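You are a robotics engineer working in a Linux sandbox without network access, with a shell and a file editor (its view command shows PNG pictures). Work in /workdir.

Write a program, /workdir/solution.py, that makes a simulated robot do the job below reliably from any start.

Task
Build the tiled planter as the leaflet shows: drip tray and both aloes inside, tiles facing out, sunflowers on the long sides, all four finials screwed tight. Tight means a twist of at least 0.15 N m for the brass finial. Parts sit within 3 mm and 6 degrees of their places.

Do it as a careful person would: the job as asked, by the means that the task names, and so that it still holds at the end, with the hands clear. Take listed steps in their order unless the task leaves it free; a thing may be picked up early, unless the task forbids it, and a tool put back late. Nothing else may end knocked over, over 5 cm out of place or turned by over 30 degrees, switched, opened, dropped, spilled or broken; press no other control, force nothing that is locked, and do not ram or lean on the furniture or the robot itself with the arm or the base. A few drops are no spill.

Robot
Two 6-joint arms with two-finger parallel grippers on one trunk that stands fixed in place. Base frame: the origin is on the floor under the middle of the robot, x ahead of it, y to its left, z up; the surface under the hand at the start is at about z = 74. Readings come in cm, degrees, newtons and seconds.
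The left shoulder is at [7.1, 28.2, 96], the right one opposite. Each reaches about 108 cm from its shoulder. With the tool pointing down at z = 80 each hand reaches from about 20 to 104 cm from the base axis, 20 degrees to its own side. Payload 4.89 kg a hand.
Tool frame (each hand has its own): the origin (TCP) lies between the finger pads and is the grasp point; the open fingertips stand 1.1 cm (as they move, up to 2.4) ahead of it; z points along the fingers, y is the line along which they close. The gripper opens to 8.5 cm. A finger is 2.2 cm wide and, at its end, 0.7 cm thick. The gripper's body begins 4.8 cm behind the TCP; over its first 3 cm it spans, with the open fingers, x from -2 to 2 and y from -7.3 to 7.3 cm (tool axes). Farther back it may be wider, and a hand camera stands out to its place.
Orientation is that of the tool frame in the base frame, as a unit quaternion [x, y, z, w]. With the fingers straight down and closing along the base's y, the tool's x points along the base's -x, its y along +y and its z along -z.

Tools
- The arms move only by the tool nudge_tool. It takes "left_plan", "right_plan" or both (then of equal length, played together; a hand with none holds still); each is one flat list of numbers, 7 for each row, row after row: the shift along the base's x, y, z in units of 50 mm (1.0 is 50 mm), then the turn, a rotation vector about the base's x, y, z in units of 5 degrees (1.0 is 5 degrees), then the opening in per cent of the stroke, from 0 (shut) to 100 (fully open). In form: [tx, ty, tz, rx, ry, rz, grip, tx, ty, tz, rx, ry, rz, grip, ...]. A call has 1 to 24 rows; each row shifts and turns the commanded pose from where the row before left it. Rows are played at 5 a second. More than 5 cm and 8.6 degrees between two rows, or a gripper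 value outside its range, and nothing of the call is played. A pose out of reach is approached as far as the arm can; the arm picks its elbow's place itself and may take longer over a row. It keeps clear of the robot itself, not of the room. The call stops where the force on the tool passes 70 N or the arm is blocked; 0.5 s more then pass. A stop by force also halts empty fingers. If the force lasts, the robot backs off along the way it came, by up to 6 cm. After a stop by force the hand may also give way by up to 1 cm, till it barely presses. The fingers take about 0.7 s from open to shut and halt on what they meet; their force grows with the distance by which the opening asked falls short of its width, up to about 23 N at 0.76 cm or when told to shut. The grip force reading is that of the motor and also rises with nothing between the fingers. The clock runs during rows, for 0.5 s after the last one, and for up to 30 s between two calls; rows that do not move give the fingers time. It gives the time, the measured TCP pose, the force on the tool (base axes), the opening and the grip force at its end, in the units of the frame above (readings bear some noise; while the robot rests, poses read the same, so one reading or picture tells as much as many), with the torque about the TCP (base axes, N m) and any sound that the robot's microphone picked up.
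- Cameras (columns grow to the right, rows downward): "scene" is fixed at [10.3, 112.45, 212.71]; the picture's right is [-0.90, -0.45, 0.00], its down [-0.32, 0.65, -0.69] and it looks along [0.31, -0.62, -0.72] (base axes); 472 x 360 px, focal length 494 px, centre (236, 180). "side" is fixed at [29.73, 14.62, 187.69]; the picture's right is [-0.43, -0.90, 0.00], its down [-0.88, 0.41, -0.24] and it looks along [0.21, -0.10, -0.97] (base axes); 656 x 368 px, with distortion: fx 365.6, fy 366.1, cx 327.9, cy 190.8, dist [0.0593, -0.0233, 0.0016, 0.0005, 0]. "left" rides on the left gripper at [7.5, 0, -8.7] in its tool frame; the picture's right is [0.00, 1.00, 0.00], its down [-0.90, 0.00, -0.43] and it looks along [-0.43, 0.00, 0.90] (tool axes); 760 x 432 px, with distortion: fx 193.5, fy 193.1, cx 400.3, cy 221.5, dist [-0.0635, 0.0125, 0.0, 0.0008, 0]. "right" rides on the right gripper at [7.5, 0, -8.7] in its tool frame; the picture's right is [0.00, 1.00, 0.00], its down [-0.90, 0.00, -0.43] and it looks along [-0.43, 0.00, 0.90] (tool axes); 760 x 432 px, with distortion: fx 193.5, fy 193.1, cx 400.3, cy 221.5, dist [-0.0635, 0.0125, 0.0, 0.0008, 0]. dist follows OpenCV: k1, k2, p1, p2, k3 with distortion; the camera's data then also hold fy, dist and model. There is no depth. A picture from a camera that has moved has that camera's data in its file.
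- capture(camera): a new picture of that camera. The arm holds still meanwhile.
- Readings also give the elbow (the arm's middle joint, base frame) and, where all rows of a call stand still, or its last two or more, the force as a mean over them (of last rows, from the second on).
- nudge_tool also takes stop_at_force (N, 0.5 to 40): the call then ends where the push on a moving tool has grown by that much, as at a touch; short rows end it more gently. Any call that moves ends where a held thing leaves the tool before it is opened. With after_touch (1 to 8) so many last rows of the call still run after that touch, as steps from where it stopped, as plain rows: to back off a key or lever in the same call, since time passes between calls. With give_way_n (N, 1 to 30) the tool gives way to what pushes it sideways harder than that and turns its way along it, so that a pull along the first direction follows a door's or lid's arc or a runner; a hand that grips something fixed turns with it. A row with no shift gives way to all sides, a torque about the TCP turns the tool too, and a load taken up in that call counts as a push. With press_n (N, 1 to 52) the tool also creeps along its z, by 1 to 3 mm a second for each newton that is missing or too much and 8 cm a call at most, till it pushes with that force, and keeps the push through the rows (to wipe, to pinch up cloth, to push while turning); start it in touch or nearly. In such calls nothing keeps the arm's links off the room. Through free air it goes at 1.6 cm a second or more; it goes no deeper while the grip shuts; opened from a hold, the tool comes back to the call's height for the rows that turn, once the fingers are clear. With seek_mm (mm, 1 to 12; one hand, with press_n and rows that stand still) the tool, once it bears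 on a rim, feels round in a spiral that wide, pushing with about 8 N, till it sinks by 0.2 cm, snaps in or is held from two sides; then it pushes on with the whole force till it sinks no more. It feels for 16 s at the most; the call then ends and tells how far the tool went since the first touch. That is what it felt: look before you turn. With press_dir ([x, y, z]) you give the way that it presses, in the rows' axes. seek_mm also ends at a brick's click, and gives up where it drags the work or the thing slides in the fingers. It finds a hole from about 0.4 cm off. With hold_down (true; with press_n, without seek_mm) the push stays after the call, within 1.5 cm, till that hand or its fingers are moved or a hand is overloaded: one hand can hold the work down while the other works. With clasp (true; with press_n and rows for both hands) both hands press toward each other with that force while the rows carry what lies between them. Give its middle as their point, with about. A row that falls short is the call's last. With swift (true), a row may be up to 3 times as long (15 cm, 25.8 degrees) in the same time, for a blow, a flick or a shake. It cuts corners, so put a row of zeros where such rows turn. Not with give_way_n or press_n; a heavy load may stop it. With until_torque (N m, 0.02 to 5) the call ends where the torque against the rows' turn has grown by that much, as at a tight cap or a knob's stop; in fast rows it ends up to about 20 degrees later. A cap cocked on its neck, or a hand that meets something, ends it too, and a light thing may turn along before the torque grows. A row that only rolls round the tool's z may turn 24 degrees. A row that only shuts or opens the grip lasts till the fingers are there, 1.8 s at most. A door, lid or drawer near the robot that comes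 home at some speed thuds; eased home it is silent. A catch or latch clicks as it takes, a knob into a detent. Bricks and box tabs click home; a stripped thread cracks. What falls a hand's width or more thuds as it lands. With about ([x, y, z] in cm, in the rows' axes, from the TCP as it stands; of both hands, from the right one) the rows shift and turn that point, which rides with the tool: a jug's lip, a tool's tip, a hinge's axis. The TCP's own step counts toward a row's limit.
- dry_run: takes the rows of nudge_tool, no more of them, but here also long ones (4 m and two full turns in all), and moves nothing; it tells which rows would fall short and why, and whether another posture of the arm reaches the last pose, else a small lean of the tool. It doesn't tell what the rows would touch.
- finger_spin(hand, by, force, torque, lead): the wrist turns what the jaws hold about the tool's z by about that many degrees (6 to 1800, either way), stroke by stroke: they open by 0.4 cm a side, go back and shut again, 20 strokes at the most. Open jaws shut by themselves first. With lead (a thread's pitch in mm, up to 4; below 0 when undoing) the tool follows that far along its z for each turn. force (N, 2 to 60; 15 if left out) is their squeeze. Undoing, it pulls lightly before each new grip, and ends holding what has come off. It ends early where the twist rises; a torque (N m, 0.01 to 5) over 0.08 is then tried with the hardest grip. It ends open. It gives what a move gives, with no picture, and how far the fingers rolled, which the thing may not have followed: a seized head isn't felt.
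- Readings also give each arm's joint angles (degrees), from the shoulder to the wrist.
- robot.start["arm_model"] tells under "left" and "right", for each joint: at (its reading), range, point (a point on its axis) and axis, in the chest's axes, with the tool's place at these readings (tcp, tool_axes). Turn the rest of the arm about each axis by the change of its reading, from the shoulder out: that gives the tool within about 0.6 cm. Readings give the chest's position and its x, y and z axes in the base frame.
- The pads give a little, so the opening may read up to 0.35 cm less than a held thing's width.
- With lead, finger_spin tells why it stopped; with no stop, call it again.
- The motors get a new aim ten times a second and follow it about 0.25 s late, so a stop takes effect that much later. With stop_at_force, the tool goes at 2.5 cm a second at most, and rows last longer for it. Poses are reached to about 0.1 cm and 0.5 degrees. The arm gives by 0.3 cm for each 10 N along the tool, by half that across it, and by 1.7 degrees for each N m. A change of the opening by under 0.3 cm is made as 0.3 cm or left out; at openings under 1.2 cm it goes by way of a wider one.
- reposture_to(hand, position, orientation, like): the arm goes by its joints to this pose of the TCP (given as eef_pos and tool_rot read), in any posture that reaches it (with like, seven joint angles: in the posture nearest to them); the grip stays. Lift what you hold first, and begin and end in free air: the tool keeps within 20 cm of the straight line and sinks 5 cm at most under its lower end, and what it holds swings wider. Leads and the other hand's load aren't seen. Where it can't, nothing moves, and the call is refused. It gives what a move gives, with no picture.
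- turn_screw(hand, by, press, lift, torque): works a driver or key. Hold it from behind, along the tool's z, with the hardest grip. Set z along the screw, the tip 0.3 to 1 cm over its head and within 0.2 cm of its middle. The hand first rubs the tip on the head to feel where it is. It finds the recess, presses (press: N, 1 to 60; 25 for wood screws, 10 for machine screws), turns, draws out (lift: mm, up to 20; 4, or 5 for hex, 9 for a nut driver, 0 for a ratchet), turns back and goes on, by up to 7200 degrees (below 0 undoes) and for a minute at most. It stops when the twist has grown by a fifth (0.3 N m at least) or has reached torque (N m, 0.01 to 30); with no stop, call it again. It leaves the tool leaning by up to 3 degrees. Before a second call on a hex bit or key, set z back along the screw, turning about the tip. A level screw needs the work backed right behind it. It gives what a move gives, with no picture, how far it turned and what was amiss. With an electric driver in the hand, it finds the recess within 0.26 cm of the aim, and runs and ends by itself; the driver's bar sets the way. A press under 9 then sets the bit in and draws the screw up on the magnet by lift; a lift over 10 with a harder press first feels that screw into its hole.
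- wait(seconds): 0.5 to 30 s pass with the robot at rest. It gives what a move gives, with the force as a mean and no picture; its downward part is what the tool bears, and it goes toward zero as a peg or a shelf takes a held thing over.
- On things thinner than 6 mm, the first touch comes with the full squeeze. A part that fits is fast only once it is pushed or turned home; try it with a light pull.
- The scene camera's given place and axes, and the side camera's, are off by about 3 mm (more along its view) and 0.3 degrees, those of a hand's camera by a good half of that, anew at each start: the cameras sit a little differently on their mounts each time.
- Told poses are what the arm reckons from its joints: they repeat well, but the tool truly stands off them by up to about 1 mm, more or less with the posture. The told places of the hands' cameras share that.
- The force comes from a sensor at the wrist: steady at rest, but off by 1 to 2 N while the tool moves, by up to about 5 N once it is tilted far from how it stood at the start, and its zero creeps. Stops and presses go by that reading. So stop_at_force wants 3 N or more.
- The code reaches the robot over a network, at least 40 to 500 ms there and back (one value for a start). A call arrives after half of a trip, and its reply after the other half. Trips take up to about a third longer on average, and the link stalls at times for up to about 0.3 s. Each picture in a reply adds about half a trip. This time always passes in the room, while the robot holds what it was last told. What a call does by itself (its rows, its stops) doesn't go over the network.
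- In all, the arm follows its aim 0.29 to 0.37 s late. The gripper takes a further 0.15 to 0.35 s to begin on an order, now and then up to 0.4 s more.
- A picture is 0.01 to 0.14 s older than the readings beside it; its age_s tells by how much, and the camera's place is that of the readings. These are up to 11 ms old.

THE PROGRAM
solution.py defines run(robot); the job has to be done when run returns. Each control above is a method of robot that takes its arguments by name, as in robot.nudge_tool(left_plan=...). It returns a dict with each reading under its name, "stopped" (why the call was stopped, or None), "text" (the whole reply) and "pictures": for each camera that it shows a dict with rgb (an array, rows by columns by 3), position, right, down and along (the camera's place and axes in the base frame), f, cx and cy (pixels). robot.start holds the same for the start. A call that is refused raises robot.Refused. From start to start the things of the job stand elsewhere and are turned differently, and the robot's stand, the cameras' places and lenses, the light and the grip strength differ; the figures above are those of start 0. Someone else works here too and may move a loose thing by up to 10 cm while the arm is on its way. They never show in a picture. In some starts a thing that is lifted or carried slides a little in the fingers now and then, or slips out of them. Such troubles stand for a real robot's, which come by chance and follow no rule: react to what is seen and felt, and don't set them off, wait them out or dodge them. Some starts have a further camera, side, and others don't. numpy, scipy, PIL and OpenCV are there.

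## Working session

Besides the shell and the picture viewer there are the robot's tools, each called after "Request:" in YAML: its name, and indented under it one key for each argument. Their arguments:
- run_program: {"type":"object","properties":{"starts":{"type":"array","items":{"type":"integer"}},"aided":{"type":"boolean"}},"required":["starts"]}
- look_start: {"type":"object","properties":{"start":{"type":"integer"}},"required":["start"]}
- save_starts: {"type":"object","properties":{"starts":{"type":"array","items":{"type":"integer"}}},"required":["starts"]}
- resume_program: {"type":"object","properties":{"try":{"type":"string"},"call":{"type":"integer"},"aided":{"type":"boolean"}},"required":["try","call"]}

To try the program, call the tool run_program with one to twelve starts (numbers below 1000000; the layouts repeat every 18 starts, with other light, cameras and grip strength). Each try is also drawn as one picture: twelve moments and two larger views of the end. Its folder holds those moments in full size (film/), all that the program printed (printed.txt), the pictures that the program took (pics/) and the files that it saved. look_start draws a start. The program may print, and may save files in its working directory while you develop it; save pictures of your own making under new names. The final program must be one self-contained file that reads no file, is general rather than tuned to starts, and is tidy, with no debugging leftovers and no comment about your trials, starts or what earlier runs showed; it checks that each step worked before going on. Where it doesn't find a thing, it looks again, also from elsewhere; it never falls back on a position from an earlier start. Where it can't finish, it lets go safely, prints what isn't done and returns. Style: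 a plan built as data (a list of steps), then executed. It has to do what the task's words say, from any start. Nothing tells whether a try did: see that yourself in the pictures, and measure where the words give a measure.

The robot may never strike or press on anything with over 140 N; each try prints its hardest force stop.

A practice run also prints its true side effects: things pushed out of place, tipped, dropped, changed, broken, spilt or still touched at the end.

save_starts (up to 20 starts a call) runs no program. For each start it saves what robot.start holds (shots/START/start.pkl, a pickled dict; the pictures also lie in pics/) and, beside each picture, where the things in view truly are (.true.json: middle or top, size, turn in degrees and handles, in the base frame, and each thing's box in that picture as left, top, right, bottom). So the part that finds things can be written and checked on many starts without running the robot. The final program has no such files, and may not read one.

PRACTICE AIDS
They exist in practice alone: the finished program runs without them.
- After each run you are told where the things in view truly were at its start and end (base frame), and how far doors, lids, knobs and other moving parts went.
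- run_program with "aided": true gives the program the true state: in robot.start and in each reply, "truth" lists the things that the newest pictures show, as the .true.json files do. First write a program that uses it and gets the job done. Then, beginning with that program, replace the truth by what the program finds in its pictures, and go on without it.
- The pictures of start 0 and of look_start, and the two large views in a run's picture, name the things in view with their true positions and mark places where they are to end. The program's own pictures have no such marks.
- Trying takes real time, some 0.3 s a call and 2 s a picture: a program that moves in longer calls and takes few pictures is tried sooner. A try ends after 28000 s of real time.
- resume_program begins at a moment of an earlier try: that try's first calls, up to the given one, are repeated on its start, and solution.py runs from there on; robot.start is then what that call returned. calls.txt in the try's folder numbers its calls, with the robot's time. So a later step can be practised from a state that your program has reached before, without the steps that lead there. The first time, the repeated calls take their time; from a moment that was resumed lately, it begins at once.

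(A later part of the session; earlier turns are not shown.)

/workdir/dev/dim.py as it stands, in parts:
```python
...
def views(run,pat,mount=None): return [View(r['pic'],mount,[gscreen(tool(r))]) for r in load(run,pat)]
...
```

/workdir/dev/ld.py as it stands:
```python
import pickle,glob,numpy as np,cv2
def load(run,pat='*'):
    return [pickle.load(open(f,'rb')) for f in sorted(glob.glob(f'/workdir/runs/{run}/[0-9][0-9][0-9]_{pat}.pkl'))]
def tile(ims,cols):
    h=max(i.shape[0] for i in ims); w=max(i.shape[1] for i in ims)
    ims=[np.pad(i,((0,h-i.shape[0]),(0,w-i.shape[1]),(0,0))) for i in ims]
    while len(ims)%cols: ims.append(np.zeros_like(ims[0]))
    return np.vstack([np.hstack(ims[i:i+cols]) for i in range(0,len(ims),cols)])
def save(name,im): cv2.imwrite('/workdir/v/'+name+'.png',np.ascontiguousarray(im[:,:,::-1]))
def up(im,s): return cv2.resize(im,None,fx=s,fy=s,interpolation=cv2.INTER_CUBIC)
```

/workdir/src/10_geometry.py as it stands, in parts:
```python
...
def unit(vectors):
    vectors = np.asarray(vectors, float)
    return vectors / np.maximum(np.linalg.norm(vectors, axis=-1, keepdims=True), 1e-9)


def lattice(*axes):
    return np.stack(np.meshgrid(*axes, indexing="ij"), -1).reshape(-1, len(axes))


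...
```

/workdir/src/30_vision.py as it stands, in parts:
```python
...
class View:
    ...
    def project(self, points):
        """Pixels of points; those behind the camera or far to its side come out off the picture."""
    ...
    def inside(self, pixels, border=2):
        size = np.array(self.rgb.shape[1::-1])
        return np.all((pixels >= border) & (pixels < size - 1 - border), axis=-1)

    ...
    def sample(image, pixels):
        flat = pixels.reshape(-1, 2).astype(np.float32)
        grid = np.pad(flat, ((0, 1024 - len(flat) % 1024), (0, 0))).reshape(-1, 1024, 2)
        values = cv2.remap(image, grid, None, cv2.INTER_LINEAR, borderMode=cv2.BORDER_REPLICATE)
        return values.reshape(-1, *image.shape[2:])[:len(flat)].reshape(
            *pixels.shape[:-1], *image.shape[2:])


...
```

Request:
run_program:
  starts: [0,1,2,3,4,5,6,7,8]

```text
start 0: the program ran to its end; ended at 39 s after 31 calls; force stops 0; side effects: none; picture: runs/009_start0/film.png
truly, at the start (base frame, cm): planter base middle [68.5, -3.0, 80.1], turned -90.0 degrees; grooved post middle [69.4, 32.1, 78.1], turned 118.0 degrees; grooved post middle [57.1, 29.1, 78.1], turned 50.0 degrees; grooved post middle [82.3, 28.1, 78.1], turned -57.0 degrees; grooved post middle [56.0, 37.3, 78.1], turned -89.0 degrees; grooved post middle [48.8, 29.6, 78.1], turned 71.0 degrees; grooved post middle [72.6, 27.1, 78.1], turned 154.0 degrees; sunflower tile middle [55.0, 16.9, 78.6], turned -84.0 degrees; sunflower tile middle [63.0, 17.7, 78.6], turned -84.0 degrees; sunflower tile middle [67.0, 18.1, 78.6], turned -84.0 degrees; sunflower tile middle [74.9, 19.0, 78.6], turned -84.0 degrees; daisy tile middle [59.0, 17.3, 78.6], turned -84.0 degrees;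 daisy tile middle [70.9, 18.6, 78.6], turned -84.0 degrees; zinc drip tray middle [62.7, -29.3, 75.7], turned -88.0 degrees; potted aloe middle [51.7, -31.4, 80.4], turned -41.0 degrees; potted aloe middle [53.4, -13.0, 80.4], turned 91.0 degrees
truly, at the end (base frame, cm): planter base middle [68.5, -3.0, 80.1], turned -90.0 degrees; grooved post middle [69.4, 32.1, 78.1], turned 118.0 degrees; grooved post middle [57.1, 29.1, 78.1], turned 50.0 degrees; grooved post middle [82.3, 28.1, 78.1], turned -57.0 degrees; grooved post middle [56.0, 37.3, 78.1], turned -89.0 degrees; grooved post middle [48.8, 29.6, 78.1], turned 71.0 degrees; grooved post middle [72.6, 27.1, 78.1], turned 154.0 degrees; sunflower tile middle [55.0, 16.9, 78.6], turned -84.0 degrees; sunflower tile middle [63.0, 17.7, 78.6], turned -84.0 degrees; sunflower tile middle [67.0, 18.1, 78.6], turned -84.0 degrees; sunflower tile middle [74.9, 19.0, 78.6], turned -84.0 degrees; daisy tile middle [59.0, 17.3, 78.6], turned -84.0 degrees; daisy tile middle [70.9, 18.6, 78.6], turned -84.0 degrees; zinc drip tray middle [62.7, -29.3, 75.7], turned -88.0 degrees; potted aloe middle [51.7, -31.4, 80.4], turned -41.0 degrees; potted aloe middle [53.4, -13.0, 80.4], turned 91.0 degrees

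start 1: the program ran to its end; ended at 36 s after 31 calls; force stops 0; side effects: none; picture: runs/009_start1/film.png
truly, at the start (base frame, cm): planter base middle [80.1, -2.9, 80.1], turned 2.0 degrees; grooved post middle [86.8, 33.9, 78.1], turned -9.0 degrees; grooved post middle [77.8, 39.4, 78.1], turned 77.0 degrees; grooved post middle [73.9, 46.5, 78.1], turned 167.0 degrees; grooved post middle [86.6, 12.0, 78.1], turned 31.0 degrees; grooved post middle [70.6, 28.9, 78.1], turned -72.0 degrees; grooved post middle [89.7, 23.3, 78.1], turned -130.0 degrees; sunflower tile middle [59.7, 13.5, 78.6], turned -70.0 degrees; sunflower tile middle [67.2, 16.3, 78.6], turned -70.0 degrees; sunflower tile middle [71.0, 17.7, 78.6], turned -70.0 degrees; sunflower tile middle [78.5, 20.5, 78.6], turned -70.0 degrees; daisy tile middle [63.5, 14.9, 78.6], turned -70.0 degrees; daisy tile middle [74.7, 19.1, 78.6], turned -70.0 degrees; zinc drip tray middle [80.2, -20.6, 75.7], turned -117.0 degrees; potted aloe middle [60.8, -20.6, 80.4], turned 157.0 degrees; potted aloe middle [58.4, -32.0, 80.4], turned -101.0 degrees
truly, at the end (base frame, cm): planter base middle [80.1, -2.9, 80.1], turned 2.0 degrees; grooved post middle [86.8, 33.9, 78.1], turned -9.0 degrees; grooved post middle [77.8, 39.4, 78.1], turned 77.0 degrees; grooved post middle [73.9, 46.5, 78.1], turned 167.0 degrees; grooved post middle [86.6, 12.0, 78.1], turned 31.0 degrees; grooved post middle [70.6, 28.9, 78.1], turned -72.0 degrees; grooved post middle [89.7, 23.3, 78.1], turned -130.0 degrees; sunflower tile middle [59.7, 13.5, 78.6], turned -70.0 degrees; sunflower tile middle [67.2, 16.3, 78.6], turned -70.0 degrees; sunflower tile middle [71.0, 17.7, 78.6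], turned -70.0 degrees; sunflower tile middle [78.5, 20.5, 78.6], turned -70.0 degrees; daisy tile middle [63.5, 14.9, 78.6], turned -70.0 degrees; daisy tile middle [74.7, 19.1, 78.6], turned -70.0 degrees; zinc drip tray middle [80.2, -20.6, 75.7], turned -117.0 degrees; potted aloe middle [60.8, -20.6, 80.4], turned 157.0 degrees; potted aloe middle [58.4, -32.0, 80.4], turned -101.0 degrees

start 2: the program ran to its end; ended at 40 s after 31 calls; force stops 0; side effects: none; picture: runs/009_start2/film.png
truly, at the start (base frame, cm): planter base middle [85.9, 1.0, 80.1], turned -93.0 degrees; grooved post middle [62.4, 32.8, 78.1], turned -27.0 degrees; grooved post middle [82.0, 32.7, 78.1], turned -88.0 degrees; grooved post middle [84.9, 48.6, 78.1], turned 109.0 degrees; grooved post middle [79.1, 39.2, 78.1], turned 110.0 degrees; grooved post middle [73.4, 8.6, 78.1], turned 97.0 degrees; grooved post middle [90.6, 40.2, 78.1], turned -167.0 degrees; sunflower tile middle [69.9, 23.5, 78.6], turned -90.0 degrees; sunflower tile middle [77.9, 23.6, 78.6], turned -90.0 degrees; sunflower tile middle [81.9, 23.6, 78.6], turned -90.0 degrees; sunflower tile middle [89.9, 23.7, 78.6], turned -90.0 degrees; daisy tile middle [73.9, 23.5, 78.6], turned -90.0 degrees; daisy tile middle [85.9, 23.6, 78.6], turned -90.0 degrees; zinc drip tray middle [77.5, -23.8, 75.7], turned -90.0 degrees; potted aloe middle [70.9, -4.1, 80.4], turned 177.0 degrees; potted aloe middle [73.4, -43.0, 80.4], turned 47.0 degrees
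truly, at the end (base frame, cm): planter base middle [85.9, 1.0, 80.1], turned -93.0 degrees; grooved post middle [62.4, 32.8, 78.1], turned -27.0 degrees; grooved post middle [82.0, 32.7, 78.1], turned -88.0 degrees; grooved post middle [84.9, 48.6, 78.1], turned 109.0 degrees; grooved post middle [79.1, 39.2, 78.1], turned 110.0 degrees; grooved post middle [73.4, 8.6, 78.1], turned 97.0 degrees; grooved post middle [90.6, 40.2, 78.1], turned -167.0 degrees; sunflower tile middle [69.9, 23.5, 78.6], turned -90.0 degrees; sunflower tile middle [77.9, 23.6, 78.6], turned -90.0 degrees; sunflower tile middle [81.9, 23.6, 78.6], turned -90.0 degrees; sunflower tile middle [89.9, 23.7, 78.6], turned -90.0 degrees; daisy tile middle [73.9, 23.5, 78.6], turned -90.0 degrees; daisy tile middle [85.9, 23.6, 78.6], turned -90.0 degrees; zinc drip tray middle [77.5, -23.8, 75.7], turned -90.0 degrees; potted aloe middle [70.9, -4.1, 80.4], turned 177.0 degrees; potted aloe middle [73.4, -43.0, 80.4], turned 47.0 degrees

start 3: the program ran to its end; ended at 34 s after 31 calls; force stops 0; side effects: none; picture: runs/009_start3/film.png
truly, at the start (base frame, cm): planter base middle [86.4, 3.2, 80.1], turned -90.0 degrees; grooved post middle [104.5, 36.6, 78.1], turned 7.0 degrees; grooved post middle [94.3, 23.9, 78.1], turned -141.0 degrees; grooved post middle [67.8, 10.2, 78.1], turned -80.0 degrees; grooved post middle [76.8, 40.4, 78.1], turned 149.0 degrees; grooved post middle [82.7, 45.7, 78.1], turned -155.0 degrees; grooved post middle [93.8, 30.3, 78.1], turned -179.0 degrees; sunflower tile middle [68.7, 20.8, 78.6], turned -82.0 degrees; sunflower tile middle [76.6, 21.9, 78.6], turned -82.0 degrees; sunflower tile middle [80.6, 22.5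, 78.6], turned -82.0 degrees; sunflower tile middle [88.5, 23.6, 78.6], turned -82.0 degrees; daisy tile middle [72.6, 21.4, 78.6], turned -82.0 degrees; daisy tile middle [84.5, 23.0, 78.6], turned -82.0 degrees; zinc drip tray middle [76.9, -32.7, 75.7], turned 139.0 degrees; potted aloe middle [64.6, -18.7, 80.4], turned -171.0 degrees; potted aloe middle [70.1, -2.2, 80.4], turned -103.0 degrees
truly, at the end (base frame, cm): planter base middle [86.4, 3.2, 80.1], turned -90.0 degrees; grooved post middle [104.5, 36.6, 78.1], turned 7.0 degrees; grooved post middle [94.3, 23.9, 78.1], turned -141.0 degrees; grooved post middle [67.8, 10.2, 78.1], turned -80.0 degrees; grooved post middle [76.8, 40.4, 78.1], turned 149.0 degrees; grooved post middle [82.7, 45.7, 78.1], turned -155.0 degrees; grooved post middle [93.8, 30.3, 78.1], turned -179.0 degrees; sunflower tile middle [68.7, 20.8, 78.6], turned -82.0 degrees; sunflower tile middle [76.6, 21.9, 78.6], turned -82.0 degrees; sunflower tile middle [80.6, 22.5, 78.6], turned -82.0 degrees; sunflower tile middle [88.5, 23.6, 78.6], turned -82.0 degrees; daisy tile middle [72.6, 21.4, 78.6], turned -82.0 degrees; daisy tile middle [84.5, 23.0, 78.6], turned -82.0 degrees; zinc drip tray middle [76.9, -32.7, 75.7], turned 139.0 degrees; potted aloe middle [64.6, -18.7, 80.4], turned -171.0 degrees; potted aloe middle [70.1, -2.2, 80.4], turned -103.0 degrees

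start 4: the program ran to its end; ended at 36 s after 31 calls; force stops 0; side effects: none; picture: runs/009_start4/film.png
truly, at the start (base frame, cm): planter base middle [79.4, 0.6, 80.1], turned -35.0 degrees; grooved post middle [80.7, 35.5, 78.1], turned -25.0 degrees; grooved post middle [89.1, 30.0, 78.1], turned -172.0 degrees; grooved post middle [91.0, 44.1, 78.1], turned -92.0 degrees; grooved post middle [57.5, 14.5, 78.1], turned -62.0 degrees; grooved post middle [71.3, 39.9, 78.1], turned 168.0 degrees; grooved post middle [91.4, 19.7, 78.1], turned -83.0 degrees; sunflower tile middle [66.1, 22.4, 78.6], turned -88.0 degrees; sunflower tile middle [74.1, 22.6, 78.6], turned -88.0 degrees; sunflower tile middle [78.1, 22.8, 78.6], turned -88.0 degrees; sunflower tile middle [86.1, 23.1, 78.6], turned -88.0 degrees; daisy tile middle [70.1, 22.5, 78.6], turned -88.0 degrees; daisy tile middle [82.1, 22.9, 78.6], turned -88.0 degrees; zinc drip tray middle [68.5, -38.7, 75.7], turned -52.0 degrees; potted aloe middle [61.7, -9.2, 80.4], turned -90.0 degrees; potted aloe middle [70.9, -18.6, 80.4], turned 158.0 degrees
truly, at the end (base frame, cm): planter base middle [79.4, 0.6, 80.1], turned -35.0 degrees; grooved post middle [80.7, 35.5, 78.1], turned -25.0 degrees; grooved post middle [89.1, 30.0, 78.1], turned -172.0 degrees; grooved post middle [91.0, 44.1, 78.1], turned -92.0 degrees; grooved post middle [57.5, 14.5, 78.1], turned -62.0 degrees; grooved post middle [71.3, 39.9, 78.1], turned 168.0 degrees; grooved post middle [91.4, 19.7, 78.1], turned -83.0 degrees; sunflower tile middle [66.1, 22.4, 78.6], turned -88.0 degrees; sunflower tile middle [74.1, 22.6, 78.6], turned -88.0 degrees; sunflower tile middle [78.1, 22.8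, 78.6], turned -88.0 degrees; sunflower tile middle [86.1, 23.1, 78.6], turned -88.0 degrees; daisy tile middle [70.1, 22.5, 78.6], turned -88.0 degrees; daisy tile middle [82.1, 22.9, 78.6], turned -88.0 degrees; zinc drip tray middle [68.5, -38.7, 75.7], turned -52.0 degrees; potted aloe middle [61.7, -9.2, 80.4], turned -90.0 degrees; potted aloe middle [70.9, -18.6, 80.4], turned 158.0 degrees

start 5: the program ran to its end; ended at 38 s after 31 calls; force stops 0; side effects: none; picture: runs/009_start5/film.png
truly, at the start (base frame, cm): planter base middle [74.7, -14.4, 80.1], turned 104.0 degrees; grooved post middle [86.3, 3.2, 78.1], turned 59.0 degrees; grooved post middle [71.7, 17.2, 78.1], turned -88.0 degrees; grooved post middle [48.7, 29.9, 78.1], turned -110.0 degrees; grooved post middle [69.2, 24.3, 78.1], turned -117.0 degrees; grooved post middle [59.6, 17.7, 78.1], turned -157.0 degrees; grooved post middle [70.8, 35.0, 78.1], turned 33.0 degrees; sunflower tile middle [54.9, 10.0, 78.6], turned -91.0 degrees; sunflower tile middle [62.9, 9.9, 78.6], turned -91.0 degrees; sunflower tile middle [66.9, 9.8, 78.6], turned -91.0 degrees; sunflower tile middle [74.9, 9.7, 78.6], turned -91.0 degrees; daisy tile middle [58.9, 9.9, 78.6], turned -91.0 degrees; daisy tile middle [70.9, 9.7, 78.6], turned -91.0 degrees; zinc drip tray middle [63.0, -40.8, 75.7], turned -90.0 degrees; potted aloe middle [53.3, -32.4, 80.4], turned -105.0 degrees; potted aloe middle [50.1, -41.2, 80.4], turned 128.0 degrees
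truly, at the end (base frame, cm): planter base middle [74.7, -14.4, 80.1], turned 104.0 degrees; grooved post middle [86.3, 3.2, 78.1], turned 59.0 degrees; grooved post middle [71.7, 17.2, 78.1], turned -88.0 degrees; grooved post middle [48.7, 29.9, 78.1], turned -110.0 degrees; grooved post middle [69.2, 24.3, 78.1], turned -117.0 degrees; grooved post middle [59.6, 17.7, 78.1], turned -157.0 degrees; grooved post middle [70.8, 35.0, 78.1], turned 33.0 degrees; sunflower tile middle [54.9, 10.0, 78.6], turned -91.0 degrees; sunflower tile middle [62.9, 9.9, 78.6], turned -91.0 degrees; sunflower tile middle [66.9, 9.8, 78.6], turned -91.0 degrees; sunflower tile middle [74.9, 9.7, 78.6], turned -91.0 degrees; daisy tile middle [58.9, 9.9, 78.6], turned -91.0 degrees; daisy tile middle [70.9, 9.7, 78.6], turned -91.0 degrees; zinc drip tray middle [63.0, -40.8, 75.7], turned -90.0 degrees; potted aloe middle [53.3, -32.4, 80.4], turned -105.0 degrees; potted aloe middle [50.1, -41.2, 80.4], turned 128.0 degrees

start 6: the program ran to its end; ended at 38 s after 31 calls; force stops 0; side effects: none; picture: runs/009_start6/film.png
truly, at the start (base frame, cm): planter base middle [67.4, 3.4, 80.1], turned -94.0 degrees; grooved post middle [50.0, 46.7, 78.1], turned -46.0 degrees; grooved post middle [50.5, 40.6, 78.1], turned 174.0 degrees; grooved post middle [54.8, 12.0, 78.1], turned -171.0 degrees; grooved post middle [54.1, 17.2, 78.1], turned 41.0 degrees; grooved post middle [69.4, 43.1, 78.1], turned 27.0 degrees; grooved post middle [60.3, 37.4, 78.1], turned -40.0 degrees; sunflower tile middle [53.4, 24.7, 78.6], turned -89.0 degrees; sunflower tile middle [61.4, 24.8, 78.6], turned -89.0 degrees; sunflower tile middle [65.4, 24.8,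 78.6], turned -89.0 degrees; sunflower tile middle [73.4, 24.9, 78.6], turned -89.0 degrees; daisy tile middle [57.4, 24.7, 78.6], turned -89.0 degrees; daisy tile middle [69.4, 24.9, 78.6], turned -89.0 degrees; zinc drip tray middle [58.9, -29.9, 75.7], turned 7.0 degrees; potted aloe middle [47.6, -14.6, 80.4], turned 110.0 degrees; potted aloe middle [64.5, -41.0, 80.4], turned 177.0 degrees
truly, at the end (base frame, cm): planter base middle [67.4, 3.4, 80.1], turned -94.0 degrees; grooved post middle [50.0, 46.7, 78.1], turned -46.0 degrees; grooved post middle [50.5, 40.6, 78.1], turned 174.0 degrees; grooved post middle [54.8, 12.0, 78.1], turned -171.0 degrees; grooved post middle [54.1, 17.2, 78.1], turned 41.0 degrees; grooved post middle [69.4, 43.1, 78.1], turned 27.0 degrees; grooved post middle [60.3, 37.4, 78.1], turned -40.0 degrees; sunflower tile middle [53.4, 24.7, 78.6], turned -89.0 degrees; sunflower tile middle [61.4, 24.8, 78.6], turned -89.0 degrees; sunflower tile middle [65.4, 24.8, 78.6], turned -89.0 degrees; sunflower tile middle [73.4, 24.9, 78.6], turned -89.0 degrees; daisy tile middle [57.4, 24.7, 78.6], turned -89.0 degrees; daisy tile middle [69.4, 24.9, 78.6], turned -89.0 degrees; zinc drip tray middle [58.9, -29.9, 75.7], turned 7.0 degrees; potted aloe middle [47.6, -14.6, 80.4], turned 110.0 degrees; potted aloe middle [64.5, -41.0, 80.4], turned 177.0 degrees

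start 7: the program ran to its end; ended at 38 s after 31 calls; force stops 0; side effects: none; picture: runs/009_start7/film.png
truly, at the start (base frame, cm): planter base middle [66.0, -10.4, 80.1], turned 178.0 degrees; grooved post middle [57.8, 16.4, 78.1], turned -21.0 degrees; grooved post middle [58.2, 1.5, 78.1], turned -155.0 degrees; grooved post middle [86.4, -1.4, 78.1], turned 92.0 degrees; grooved post middle [63.5, 42.7, 78.1], turned -14.0 degrees; grooved post middle [81.0, 32.3, 78.1], turned -18.0 degrees; grooved post middle [74.7, 33.3, 78.1], turned 134.0 degrees; sunflower tile middle [65.7, 22.9, 78.6], turned -89.0 degrees; sunflower tile middle [73.7, 23.1, 78.6], turned -89.0 degrees; sunflower tile middle [77.7, 23.2, 78.6], turned -89.0 degrees; sunflower tile middle [85.7, 23.4, 78.6], turned -89.0 degrees; daisy tile middle [69.7, 23.0, 78.6], turned -89.0 degrees; daisy tile middle [81.7, 23.3, 78.6], turned -89.0 degrees; zinc drip tray middle [66.7, -27.9, 75.7], turned 84.0 degrees; potted aloe middle [57.0, -22.1, 80.4], turned -93.0 degrees; potted aloe middle [58.8, -42.2, 80.4], turned -100.0 degrees
truly, at the end (base frame, cm): planter base middle [66.0, -10.4, 80.1], turned 178.0 degrees; grooved post middle [57.8, 16.4, 78.1], turned -21.0 degrees; grooved post middle [58.2, 1.5, 78.1], turned -155.0 degrees; grooved post middle [86.4, -1.4, 78.1], turned 92.0 degrees; grooved post middle [63.5, 42.7, 78.1], turned -14.0 degrees; grooved post middle [81.0, 32.3, 78.1], turned -18.0 degrees; grooved post middle [74.7, 33.3, 78.1], turned 134.0 degrees; sunflower tile middle [65.7, 22.9, 78.6], turned -89.0 degrees; sunflower tile middle [73.7, 23.1, 78.6], turned -89.0 degrees; sunflower tile middle [77.7, 23.2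, 78.6], turned -89.0 degrees; sunflower tile middle [85.7, 23.4, 78.6], turned -89.0 degrees; daisy tile middle [69.7, 23.0, 78.6], turned -89.0 degrees; daisy tile middle [81.7, 23.3, 78.6], turned -89.0 degrees; zinc drip tray middle [66.7, -27.9, 75.7], turned 84.0 degrees; potted aloe middle [57.0, -22.1, 80.4], turned -93.0 degrees; potted aloe middle [58.8, -42.2, 80.4], turned -100.0 degrees

start 8: the program ran to its end; ended at 45 s after 31 calls; force stops 0; side effects: none; picture: runs/009_start8/film.png
truly, at the start (base frame, cm): planter base middle [64.7, -13.8, 80.1], turned -161.0 degrees; grooved post middle [48.4, 3.3, 78.1], turned -121.0 degrees; grooved post middle [77.1, 34.4, 78.1], turned 153.0 degrees; grooved post middle [55.8, 21.4, 78.1], turned 99.0 degrees; grooved post middle [70.8, 22.5, 78.1], turned -131.0 degrees; grooved post middle [51.9, 34.3, 78.1], turned -160.0 degrees; grooved post middle [67.4, 30.3, 78.1], turned 10.0 degrees; sunflower tile middle [62.5, 14.3, 78.6], turned -91.0 degrees; sunflower tile middle [70.5, 14.2, 78.6], turned -91.0 degrees; sunflower tile middle [74.5, 14.1, 78.6], turned -91.0 degrees; sunflower tile middle [82.5, 14.0, 78.6], turned -91.0 degrees; daisy tile middle [66.5, 14.2, 78.6], turned -91.0 degrees; daisy tile middle [78.5, 14.1, 78.6], turned -91.0 degrees; zinc drip tray middle [60.6, -37.0, 75.7], turned -90.0 degrees; potted aloe middle [52.8, -51.5, 80.4], turned -31.0 degrees; potted aloe middle [52.3, -40.3, 80.4], turned 92.0 degrees
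truly, at the end (base frame, cm): planter base middle [64.7, -13.8, 80.1], turned -161.0 degrees; grooved post middle [48.4, 3.3, 78.1], turned -121.0 degrees; grooved post middle [77.1, 34.4, 78.1], turned 153.0 degrees; grooved post middle [55.8, 21.4, 78.1], turned 99.0 degrees; grooved post middle [70.8, 22.5, 78.1], turned -131.0 degrees; grooved post middle [51.9, 34.3, 78.1], turned -160.0 degrees; grooved post middle [67.4, 30.3, 78.1], turned 10.0 degrees; sunflower tile middle [62.5, 14.3, 78.6], turned -91.0 degrees; sunflower tile middle [70.5, 14.2, 78.6], turned -91.0 degrees; sunflower tile middle [74.5, 14.1, 78.6], turned -91.0 degrees; sunflower tile middle [82.5, 14.0, 78.6], turned -91.0 degrees; daisy tile middle [66.5, 14.2, 78.6], turned -91.0 degrees; daisy tile middle [78.5, 14.1, 78.6], turned -91.0 degrees; zinc drip tray middle [60.6, -37.0, 75.7], turned -90.0 degrees; potted aloe middle [52.8, -51.5, 80.4], turned -31.0 degrees; potted aloe middle [52.3, -40.3, 80.4], turned 92.0 degrees
```

Request:
run_program:
  starts: [9,10,11,12,13,14,15,16,17]

```text
start 9: the program ran to its end; ended at 41 s after 31 calls; force stops 0; side effects: none; picture: runs/010_start9/film.png
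truly, at the start (base frame, cm): planter base middle [67.7, -3.5, 80.1], turned -88.0 degrees; grooved post middle [65.7, 31.9, 78.1], turned -124.0 degrees; grooved post middle [87.0, 22.3, 78.1], turned -175.0 degrees; grooved post middle [79.0, 8.2, 78.1], turned -53.0 degrees; grooved post middle [56.1, 1.3, 78.1], turned -22.0 degrees; grooved post middle [72.0, 32.1, 78.1], turned -178.0 degrees; grooved post middle [47.5, 13.7, 78.1], turned -19.0 degrees; sunflower tile middle [57.4, 16.1, 78.6], turned -68.0 degrees; sunflower tile middle [64.8, 19.2, 78.6], turned -68.0 degrees; sunflower tile middle [68.5, 20.7, 78.6], turned -68.0 degrees; sunflower tile middle [75.9, 23.7, 78.6], turned -68.0 degrees; daisy tile middle [61.1, 17.7, 78.6], turned -68.0 degrees; daisy tile middle [72.2, 22.2, 78.6], turned -68.0 degrees; zinc drip tray middle [68.1, -21.8, 75.7], turned 6.0 degrees; potted aloe middle [48.8, 5.3, 80.4], turned 150.0 degrees; potted aloe middle [55.5, -34.0, 80.4], turned -151.0 degrees
truly, at the end (base frame, cm): planter base middle [67.7, -3.5, 80.1], turned -88.0 degrees; grooved post middle [65.7, 31.9, 78.1], turned -124.0 degrees; grooved post middle [87.0, 22.3, 78.1], turned -175.0 degrees; grooved post middle [79.0, 8.2, 78.1], turned -53.0 degrees; grooved post middle [56.1, 1.3, 78.1], turned -22.0 degrees; grooved post middle [72.0, 32.1, 78.1], turned -178.0 degrees; grooved post middle [47.5, 13.7, 78.1], turned -19.0 degrees; sunflower tile middle [57.4, 16.1, 78.6], turned -68.0 degrees; sunflower tile middle [64.8, 19.2, 78.6], turned -68.0 degrees; sunflower tile middle [68.5, 20.7, 78.6], turned -68.0 degrees; sunflower tile middle [75.9, 23.7, 78.6], turned -68.0 degrees; daisy tile middle [61.1, 17.7, 78.6], turned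 -68.0 degrees; daisy tile middle [72.2, 22.2, 78.6], turned -68.0 degrees; zinc drip tray middle [68.1, -21.8, 75.7], turned 6.0 degrees; potted aloe middle [48.8, 5.3, 80.4], turned 150.0 degrees; potted aloe middle [55.5, -34.0, 80.4], turned -151.0 degrees

start 10: the program ran to its end; ended at 43 s after 31 calls; force stops 0; side effects: none; picture: runs/010_start10/film.png
truly, at the start (base frame, cm): planter base middle [76.2, 3.5, 80.1], turned 11.0 degrees; grooved post middle [62.8, 42.5, 78.1], turned -125.0 degrees; grooved post middle [75.7, 41.5, 78.1], turned -140.0 degrees; grooved post middle [80.1, 30.4, 78.1], turned 3.0 degrees; grooved post middle [87.3, 38.4, 78.1], turned 85.0 degrees; grooved post middle [87.0, 29.5, 78.1], turned 86.0 degrees; grooved post middle [86.4, 45.4, 78.1], turned 86.0 degrees; sunflower tile middle [65.2, 22.9, 78.6], turned -95.0 degrees; sunflower tile middle [73.2, 22.1, 78.6], turned -95.0 degrees; sunflower tile middle [77.2, 21.7, 78.6], turned -95.0 degrees; sunflower tile middle [85.1, 21.0, 78.6], turned -95.0 degrees; daisy tile middle [69.2, 22.5, 78.6], turned -95.0 degrees; daisy tile middle [81.2, 21.3, 78.6], turned -95.0 degrees; zinc drip tray middle [73.1, -22.2, 75.7], turned -86.0 degrees; potted aloe middle [55.8, 7.8, 80.4], turned -17.0 degrees; potted aloe middle [60.7, -21.0, 80.4], turned 81.0 degrees
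truly, at the end (base frame, cm): planter base middle [76.2, 3.5, 80.1], turned 11.0 degrees; grooved post middle [62.8, 42.5, 78.1], turned -125.0 degrees; grooved post middle [75.7, 41.5, 78.1], turned -140.0 degrees; grooved post middle [80.1, 30.4, 78.1], turned 3.0 degrees; grooved post middle [87.3, 38.4, 78.1], turned 85.0 degrees; grooved post middle [87.0, 29.5, 78.1], turned 86.0 degrees; grooved post middle [86.4, 45.4, 78.1], turned 86.0 degrees; sunflower tile middle [65.2, 22.9, 78.6], turned -95.0 degrees; sunflower tile middle [73.2, 22.1, 78.6], turned -95.0 degrees; sunflower tile middle [77.2, 21.7, 78.6], turned -95.0 degrees; sunflower tile middle [85.1, 21.0, 78.6], turned -95.0 degrees; daisy tile middle [69.2, 22.5, 78.6], turned -95.0 degrees; daisy tile middle [81.2, 21.3, 78.6], turned -95.0 degrees; zinc drip tray middle [73.1, -22.2, 75.7], turned -86.0 degrees; potted aloe middle [55.8, 7.8, 80.4], turned -17.0 degrees; potted aloe middle [60.7, -21.0, 80.4], turned 81.0 degrees

start 11: the program ran to its end; ended at 36 s after 31 calls; force stops 0; side effects: none; picture: runs/010_start11/film.png
truly, at the start (base frame, cm): planter base middle [80.4, -5.0, 80.1], turned 95.0 degrees; grooved post middle [57.7, 31.1, 78.1], turned -65.0 degrees; grooved post middle [88.4, 24.6, 78.1], turned -60.0 degrees; grooved post middle [77.5, 40.4, 78.1], turned 10.0 degrees; grooved post middle [81.0, 26.0, 78.1], turned -129.0 degrees; grooved post middle [57.6, 7.4, 78.1], turned 85.0 degrees; grooved post middle [78.4, 35.6, 78.1], turned -171.0 degrees; sunflower tile middle [56.2, 17.3, 78.6], turned -88.0 degrees; sunflower tile middle [64.2, 17.6, 78.6], turned -88.0 degrees; sunflower tile middle [68.2, 17.8, 78.6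], turned -88.0 degrees; sunflower tile middle [76.2, 18.1, 78.6], turned -88.0 degrees; daisy tile middle [60.2, 17.4, 78.6], turned -88.0 degrees; daisy tile middle [72.2, 17.9, 78.6], turned -88.0 degrees; zinc drip tray middle [67.1, -29.7, 75.7], turned -87.0 degrees; potted aloe middle [64.2, -46.4, 80.4], turned -38.0 degrees; potted aloe middle [55.1, -23.8, 80.4], turned 141.0 degrees
truly, at the end (base frame, cm): planter base middle [80.4, -5.0, 80.1], turned 95.0 degrees; grooved post middle [57.7, 31.1, 78.1], turned -65.0 degrees; grooved post middle [88.4, 24.6, 78.1], turned -60.0 degrees; grooved post middle [77.5, 40.4, 78.1], turned 10.0 degrees; grooved post middle [81.0, 26.0, 78.1], turned -129.0 degrees; grooved post middle [57.6, 7.4, 78.1], turned 85.0 degrees; grooved post middle [78.4, 35.6, 78.1], turned -171.0 degrees; sunflower tile middle [56.2, 17.3, 78.6], turned -88.0 degrees; sunflower tile middle [64.2, 17.6, 78.6], turned -88.0 degrees; sunflower tile middle [68.2, 17.8, 78.6], turned -88.0 degrees; sunflower tile middle [76.2, 18.1, 78.6], turned -88.0 degrees; daisy tile middle [60.2, 17.4, 78.6], turned -88.0 degrees; daisy tile middle [72.2, 17.9, 78.6], turned -88.0 degrees; zinc drip tray middle [67.1, -29.7, 75.7], turned -87.0 degrees; potted aloe middle [64.2, -46.4, 80.4], turned -38.0 degrees; potted aloe middle [55.1, -23.8, 80.4], turned 141.0 degrees

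start 12: the program ran to its end; ended at 41 s after 31 calls; force stops 0; side effects: none; picture: runs/010_start12/film.png
truly, at the start (base frame, cm): planter base middle [76.6, 3.0, 80.1], turned -93.0 degrees; grooved post middle [73.9, 32.3, 78.1], turned 87.0 degrees; grooved post middle [65.6, 40.7, 78.1], turned 83.0 degrees; grooved post middle [63.9, 47.2, 78.1], turned -16.0 degrees; grooved post middle [57.5, 31.4, 78.1], turned 110.0 degrees; grooved post middle [62.6, 8.3, 78.1], turned 180.0 degrees; grooved post middle [60.5, 24.8, 78.1], turned 155.0 degrees; sunflower tile middle [67.0, 24.3, 78.6], turned -92.0 degrees; sunflower tile middle [75.0, 24.0, 78.6], turned -92.0 degrees; sunflower tile middle [79.0, 23.9, 78.6], turned -92.0 degrees; sunflower tile middle [87.0, 23.6, 78.6], turned -92.0 degrees; daisy tile middle [71.0, 24.1, 78.6], turned -92.0 degrees; daisy tile middle [83.0, 23.7, 78.6], turned -92.0 degrees; zinc drip tray middle [72.6, -22.6, 75.7], turned -113.0 degrees; potted aloe middle [59.9, -19.3, 80.4], turned -48.0 degrees; potted aloe middle [61.4, -28.5, 80.4], turned -25.0 degrees
truly, at the end (base frame, cm): planter base middle [76.6, 3.0, 80.1], turned -93.0 degrees; grooved post middle [73.9, 32.3, 78.1], turned 87.0 degrees; grooved post middle [65.6, 40.7, 78.1], turned 83.0 degrees; grooved post middle [63.9, 47.2, 78.1], turned -16.0 degrees; grooved post middle [57.5, 31.4, 78.1], turned 110.0 degrees; grooved post middle [62.6, 8.3, 78.1], turned 180.0 degrees; grooved post middle [60.5, 24.8, 78.1], turned 155.0 degrees; sunflower tile middle [67.0, 24.3, 78.6], turned -92.0 degrees; sunflower tile middle [75.0, 24.0, 78.6], turned -92.0 degrees; sunflower tile middle [79.0, 23.9, 78.6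], turned -92.0 degrees; sunflower tile middle [87.0, 23.6, 78.6], turned -92.0 degrees; daisy tile middle [71.0, 24.1, 78.6], turned -92.0 degrees; daisy tile middle [83.0, 23.7, 78.6], turned -92.0 degrees; zinc drip tray middle [72.6, -22.6, 75.7], turned -113.0 degrees; potted aloe middle [59.9, -19.3, 80.4], turned -48.0 degrees; potted aloe middle [61.4, -28.5, 80.4], turned -25.0 degrees

start 13: the program ran to its end; ended at 47 s after 31 calls; force stops 0; side effects: none; picture: runs/010_start13/film.png
truly, at the start (base frame, cm): planter base middle [75.3, -9.3, 80.1], turned -82.0 degrees; grooved post middle [51.3, 26.7, 78.1], turned -125.0 degrees; grooved post middle [81.1, 25.4, 78.1], turned -12.0 degrees; grooved post middle [77.8, 6.2, 78.1], turned 23.0 degrees; grooved post middle [64.2, 21.9, 78.1], turned 21.0 degrees; grooved post middle [56.1, 34.4, 78.1], turned 138.0 degrees; grooved post middle [50.3, 11.5, 78.1], turned 71.0 degrees; sunflower tile middle [55.5, 13.5, 78.6], turned -90.0 degrees; sunflower tile middle [63.5, 13.5, 78.6], turned -90.0 degrees; sunflower tile middle [67.5, 13.5, 78.6], turned -90.0 degrees; sunflower tile middle [75.5, 13.5, 78.6], turned -90.0 degrees; daisy tile middle [59.5, 13.5, 78.6], turned -90.0 degrees; daisy tile middle [71.5, 13.5, 78.6], turned -90.0 degrees; zinc drip tray middle [60.3, -38.5, 75.7], turned -102.0 degrees; potted aloe middle [48.8, -19.5, 80.4], turned 145.0 degrees; potted aloe middle [62.2, -16.3, 80.4], turned 173.0 degrees
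truly, at the end (base frame, cm): planter base middle [75.3, -9.3, 80.1], turned -82.0 degrees; grooved post middle [51.3, 26.7, 78.1], turned -125.0 degrees; grooved post middle [81.1, 25.4, 78.1], turned -12.0 degrees; grooved post middle [77.8, 6.2, 78.1], turned 23.0 degrees; grooved post middle [64.2, 21.9, 78.1], turned 21.0 degrees; grooved post middle [56.1, 34.4, 78.1], turned 138.0 degrees; grooved post middle [50.3, 11.5, 78.1], turned 71.0 degrees; sunflower tile middle [55.5, 13.5, 78.6], turned -90.0 degrees; sunflower tile middle [63.5, 13.5, 78.6], turned -90.0 degrees; sunflower tile middle [67.5, 13.5, 78.6], turned -90.0 degrees; sunflower tile middle [75.5, 13.5, 78.6], turned -90.0 degrees; daisy tile middle [59.5, 13.5, 78.6], turned -90.0 degrees; daisy tile middle [71.5, 13.5, 78.6], turned -90.0 degrees; zinc drip tray middle [60.3, -38.5, 75.7], turned -102.0 degrees; potted aloe middle [48.8, -19.5, 80.4], turned 145.0 degrees; potted aloe middle [62.2, -16.3, 80.4], turned 173.0 degrees

start 14: the program ran to its end; ended at 49 s after 31 calls; force stops 0; side effects: none; picture: runs/010_start14/film.png
truly, at the start (base frame, cm): planter base middle [78.0, -12.4, 80.1], turned -104.0 degrees; grooved post middle [59.7, -1.2, 78.1], turned -159.0 degrees; grooved post middle [60.6, 26.8, 78.1], turned -168.0 degrees; grooved post middle [88.8, 4.8, 78.1], turned 145.0 degrees; grooved post middle [65.3, 18.7, 78.1], turned 36.0 degrees; grooved post middle [65.3, 34.6, 78.1], turned -35.0 degrees; grooved post middle [89.0, 14.9, 78.1], turned 2.0 degrees; sunflower tile middle [60.3, 6.4, 78.6], turned -91.0 degrees; sunflower tile middle [68.3, 6.2, 78.6], turned -91.0 degrees; sunflower tile middle [72.3, 6.2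, 78.6], turned -91.0 degrees; sunflower tile middle [80.3, 6.0, 78.6], turned -91.0 degrees; daisy tile middle [64.3, 6.3, 78.6], turned -91.0 degrees; daisy tile middle [76.3, 6.1, 78.6], turned -91.0 degrees; zinc drip tray middle [65.0, -43.0, 75.7], turned -91.0 degrees; potted aloe middle [59.1, -17.4, 80.4], turned 63.0 degrees; potted aloe middle [56.2, -33.0, 80.4], turned -85.0 degrees
truly, at the end (base frame, cm): planter base middle [78.0, -12.4, 80.1], turned -104.0 degrees; grooved post middle [59.7, -1.2, 78.1], turned -159.0 degrees; grooved post middle [60.6, 26.8, 78.1], turned -168.0 degrees; grooved post middle [88.8, 4.8, 78.1], turned 145.0 degrees; grooved post middle [65.3, 18.7, 78.1], turned 36.0 degrees; grooved post middle [65.3, 34.6, 78.1], turned -35.0 degrees; grooved post middle [89.0, 14.9, 78.1], turned 2.0 degrees; sunflower tile middle [60.3, 6.4, 78.6], turned -91.0 degrees; sunflower tile middle [68.3, 6.2, 78.6], turned -91.0 degrees; sunflower tile middle [72.3, 6.2, 78.6], turned -91.0 degrees; sunflower tile middle [80.3, 6.0, 78.6], turned -91.0 degrees; daisy tile middle [64.3, 6.3, 78.6], turned -91.0 degrees; daisy tile middle [76.3, 6.1, 78.6], turned -91.0 degrees; zinc drip tray middle [65.0, -43.0, 75.7], turned -91.0 degrees; potted aloe middle [59.1, -17.4, 80.4], turned 63.0 degrees; potted aloe middle [56.2, -33.0, 80.4], turned -85.0 degrees

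start 15: the program ran to its end; ended at 47 s after 31 calls; force stops 0; side effects: none; picture: runs/010_start15/film.png
truly, at the start (base frame, cm): planter base middle [65.7, -6.0, 80.1], turned -2.0 degrees; grooved post middle [63.3, 5.2, 78.1], turned 170.0 degrees; grooved post middle [57.5, 39.7, 78.1], turned -74.0 degrees; grooved post middle [73.2, 7.7, 78.1], turned -71.0 degrees; grooved post middle [45.8, 0.0, 78.1], turned -16.0 degrees; grooved post middle [60.4, 32.6, 78.1], turned 0.0 degrees; grooved post middle [55.4, 30.6, 78.1], turned -58.0 degrees; sunflower tile middle [50.2, 22.7, 78.6], turned -100.0 degrees; sunflower tile middle [58.1, 21.2, 78.6], turned -100.0 degrees; sunflower tile middle [62.0, 20.5, 78.6], turned -100.0 degrees; sunflower tile middle [69.9, 19.1, 78.6], turned -100.0 degrees; daisy tile middle [54.1, 22.0, 78.6], turned -100.0 degrees; daisy tile middle [65.9, 19.8, 78.6], turned -100.0 degrees; zinc drip tray middle [60.1, -29.0, 75.7], turned -86.0 degrees; potted aloe middle [43.0, -12.6, 80.4], turned -71.0 degrees; potted aloe middle [46.1, -36.2, 80.4], turned 39.0 degrees
truly, at the end (base frame, cm): planter base middle [65.7, -6.0, 80.1], turned -2.0 degrees; grooved post middle [63.3, 5.2, 78.1], turned 170.0 degrees; grooved post middle [57.5, 39.7, 78.1], turned -74.0 degrees; grooved post middle [73.2, 7.7, 78.1], turned -71.0 degrees; grooved post middle [45.8, 0.0, 78.1], turned -16.0 degrees; grooved post middle [60.4, 32.6, 78.1], turned 0.0 degrees; grooved post middle [55.4, 30.6, 78.1], turned -58.0 degrees; sunflower tile middle [50.2, 22.7, 78.6], turned -100.0 degrees; sunflower tile middle [58.1, 21.2, 78.6], turned -100.0 degrees; sunflower tile middle [62.0, 20.5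, 78.6], turned -100.0 degrees; sunflower tile middle [69.9, 19.1, 78.6], turned -100.0 degrees; daisy tile middle [54.1, 22.0, 78.6], turned -100.0 degrees; daisy tile middle [65.9, 19.8, 78.6], turned -100.0 degrees; zinc drip tray middle [60.1, -29.0, 75.7], turned -86.0 degrees; potted aloe middle [43.0, -12.6, 80.4], turned -71.0 degrees; potted aloe middle [46.1, -36.2, 80.4], turned 39.0 degrees

start 16: the program ran to its end; ended at 40 s after 31 calls; force stops 0; side effects: none; picture: runs/010_start16/film.png
truly, at the start (base frame, cm): planter base middle [65.8, 3.5, 80.1], turned 58.0 degrees; grooved post middle [65.1, 45.3, 78.1], turned 167.0 degrees; grooved post middle [83.7, 37.3, 78.1], turned 124.0 degrees; grooved post middle [76.4, 44.9, 78.1], turned -35.0 degrees; grooved post middle [50.2, 38.5, 78.1], turned -24.0 degrees; grooved post middle [75.4, 39.4, 78.1], turned -105.0 degrees; grooved post middle [44.0, 13.9, 78.1], turned 99.0 degrees; sunflower tile middle [50.7, 27.9, 78.6], turned -99.0 degrees; sunflower tile middle [58.6, 26.7, 78.6], turned -99.0 degrees; sunflower tile middle [62.6, 26.1, 78.6], turned -99.0 degrees; sunflower tile middle [70.5, 24.9, 78.6], turned -99.0 degrees; daisy tile middle [54.7, 27.3, 78.6], turned -99.0 degrees; daisy tile middle [66.6, 25.5, 78.6], turned -99.0 degrees; zinc drip tray middle [55.7, -23.0, 75.7], turned -87.0 degrees; potted aloe middle [53.3, -39.9, 80.4], turned 54.0 degrees; potted aloe middle [45.9, -1.6, 80.4], turned 176.0 degrees
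truly, at the end (base frame, cm): planter base middle [65.8, 3.5, 80.1], turned 58.0 degrees; grooved post middle [65.1, 45.3, 78.1], turned 167.0 degrees; grooved post middle [83.7, 37.3, 78.1], turned 124.0 degrees; grooved post middle [76.4, 44.9, 78.1], turned -35.0 degrees; grooved post middle [50.2, 38.5, 78.1], turned -24.0 degrees; grooved post middle [75.4, 39.4, 78.1], turned -105.0 degrees; grooved post middle [44.0, 13.9, 78.1], turned 99.0 degrees; sunflower tile middle [50.7, 27.9, 78.6], turned -99.0 degrees; sunflower tile middle [58.6, 26.7, 78.6], turned -99.0 degrees; sunflower tile middle [62.6, 26.1, 78.6], turned -99.0 degrees; sunflower tile middle [70.5, 24.9, 78.6], turned -99.0 degrees; daisy tile middle [54.7, 27.3, 78.6], turned -99.0 degrees; daisy tile middle [66.6, 25.5, 78.6], turned -99.0 degrees; zinc drip tray middle [55.7, -23.0, 75.7], turned -87.0 degrees; potted aloe middle [53.3, -39.9, 80.4], turned 54.0 degrees; potted aloe middle [45.9, -1.6, 80.4], turned 176.0 degrees

start 17: the program ran to its end; ended at 48 s after 31 calls; force stops 0; side effects: none; picture: runs/010_start17/film.png
truly, at the start (base frame, cm): planter base middle [73.3, -6.0, 80.1], turned -6.0 degrees; grooved post middle [70.1, 39.9, 78.1], turned 133.0 degrees; grooved post middle [92.3, 32.0, 78.1], turned 143.0 degrees; grooved post middle [83.8, 7.6, 78.1], turned 125.0 degrees; grooved post middle [65.3, 34.1, 78.1], turned -75.0 degrees; grooved post middle [74.9, 44.9, 78.1], turned 140.0 degrees; grooved post middle [90.6, 21.8, 78.1], turned -1.0 degrees; sunflower tile middle [61.3, 26.8, 78.6], turned -97.0 degrees; sunflower tile middle [69.2, 25.8, 78.6], turned -97.0 degrees; sunflower tile middle [73.2, 25.4,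 78.6], turned -97.0 degrees; sunflower tile middle [81.1, 24.4, 78.6], turned -97.0 degrees; daisy tile middle [65.2, 26.3, 78.6], turned -97.0 degrees; daisy tile middle [77.1, 24.9, 78.6], turned -97.0 degrees; zinc drip tray middle [68.7, -27.4, 75.7], turned -88.0 degrees; potted aloe middle [56.5, -20.1, 80.4], turned -52.0 degrees; potted aloe middle [64.2, -42.6, 80.4], turned -97.0 degrees
truly, at the end (base frame, cm): planter base middle [73.3, -6.0, 80.1], turned -6.0 degrees; grooved post middle [70.1, 39.9, 78.1], turned 133.0 degrees; grooved post middle [92.3, 32.0, 78.1], turned 143.0 degrees; grooved post middle [83.8, 7.6, 78.1], turned 125.0 degrees; grooved post middle [65.3, 34.1, 78.1], turned -75.0 degrees; grooved post middle [74.9, 44.9, 78.1], turned 140.0 degrees; grooved post middle [90.6, 21.8, 78.1], turned -1.0 degrees; sunflower tile middle [61.3, 26.8, 78.6], turned -97.0 degrees; sunflower tile middle [69.2, 25.8, 78.6], turned -97.0 degrees; sunflower tile middle [73.2, 25.4, 78.6], turned -97.0 degrees; sunflower tile middle [81.1, 24.4, 78.6], turned -97.0 degrees; daisy tile middle [65.2, 26.3, 78.6], turned -97.0 degrees; daisy tile middle [77.1, 24.9, 78.6], turned -97.0 degrees; zinc drip tray middle [68.7, -27.4, 75.7], turned -88.0 degrees; potted aloe middle [56.5, -20.1, 80.4], turned -52.0 degrees; potted aloe middle [64.2, -42.6, 80.4], turned -97.0 degrees
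```

```bash
cd /workdir
cat > dev/sv.py <<'E'
from dim import *
import json
def rname(i): return ('009_start%d' if i<9 else '010_start%d')%i
def truth(i):
    t={}
    for f in glob.glob(f'/workdir/shots/{i}/pics/*.true.json'):
        for o in json.load(open(f))['things']: t[(o['name'],tuple(o['centre']))]=o
    return list(t.values())
def mosaic(vs,z=74,res=.25,xs=(30,125),ys=(-75,65),full=False):
    P=lattice(np.arange(xs[1],xs[0],-res),np.arange(ys[1],ys[0],-res),[z]); sh=(len(np.arange(xs[1],xs[0],-res)),-1)
    st=[]
    for v in vs:
        px=v.project(P); ok=v.inside(px)&~((px[:,1]>225)&(np.abs(px[:,0]-400)<175))
        ok&=unit(v.eye-P)[:,2]>.4
        c=v.sample(v.rgb,px).astype(np.float32); c[~ok]=np.nan; st.append(c.reshape(*sh,3))
    st=np.array(st)
    if full: return st
    import warnings; warnings.simplefilter('ignore')
    return np.nan_to_num(np.nanmedian(st,0)).astype(np.uint8)
E
cd dev; python3 -c "
from sv import *
ims=[]
for i in range(18):
    m=mosaic(views(rname(i),'sv'),res=.28).copy()
    for x in range(40,121,20):
        for y in range(-60,61,20): cv2.circle(m,(int((65-y)/.28),int((125-x)/.28)),2,(0,0,255),-1)
    cv2.putText(m,str(i),(5,20),0,.7,(255,0,0),2); ims.append(m)
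save('a',tile(ims[:9],3)); save('b',tile(ims[9:],3))
"
```

```text
(no output)
```

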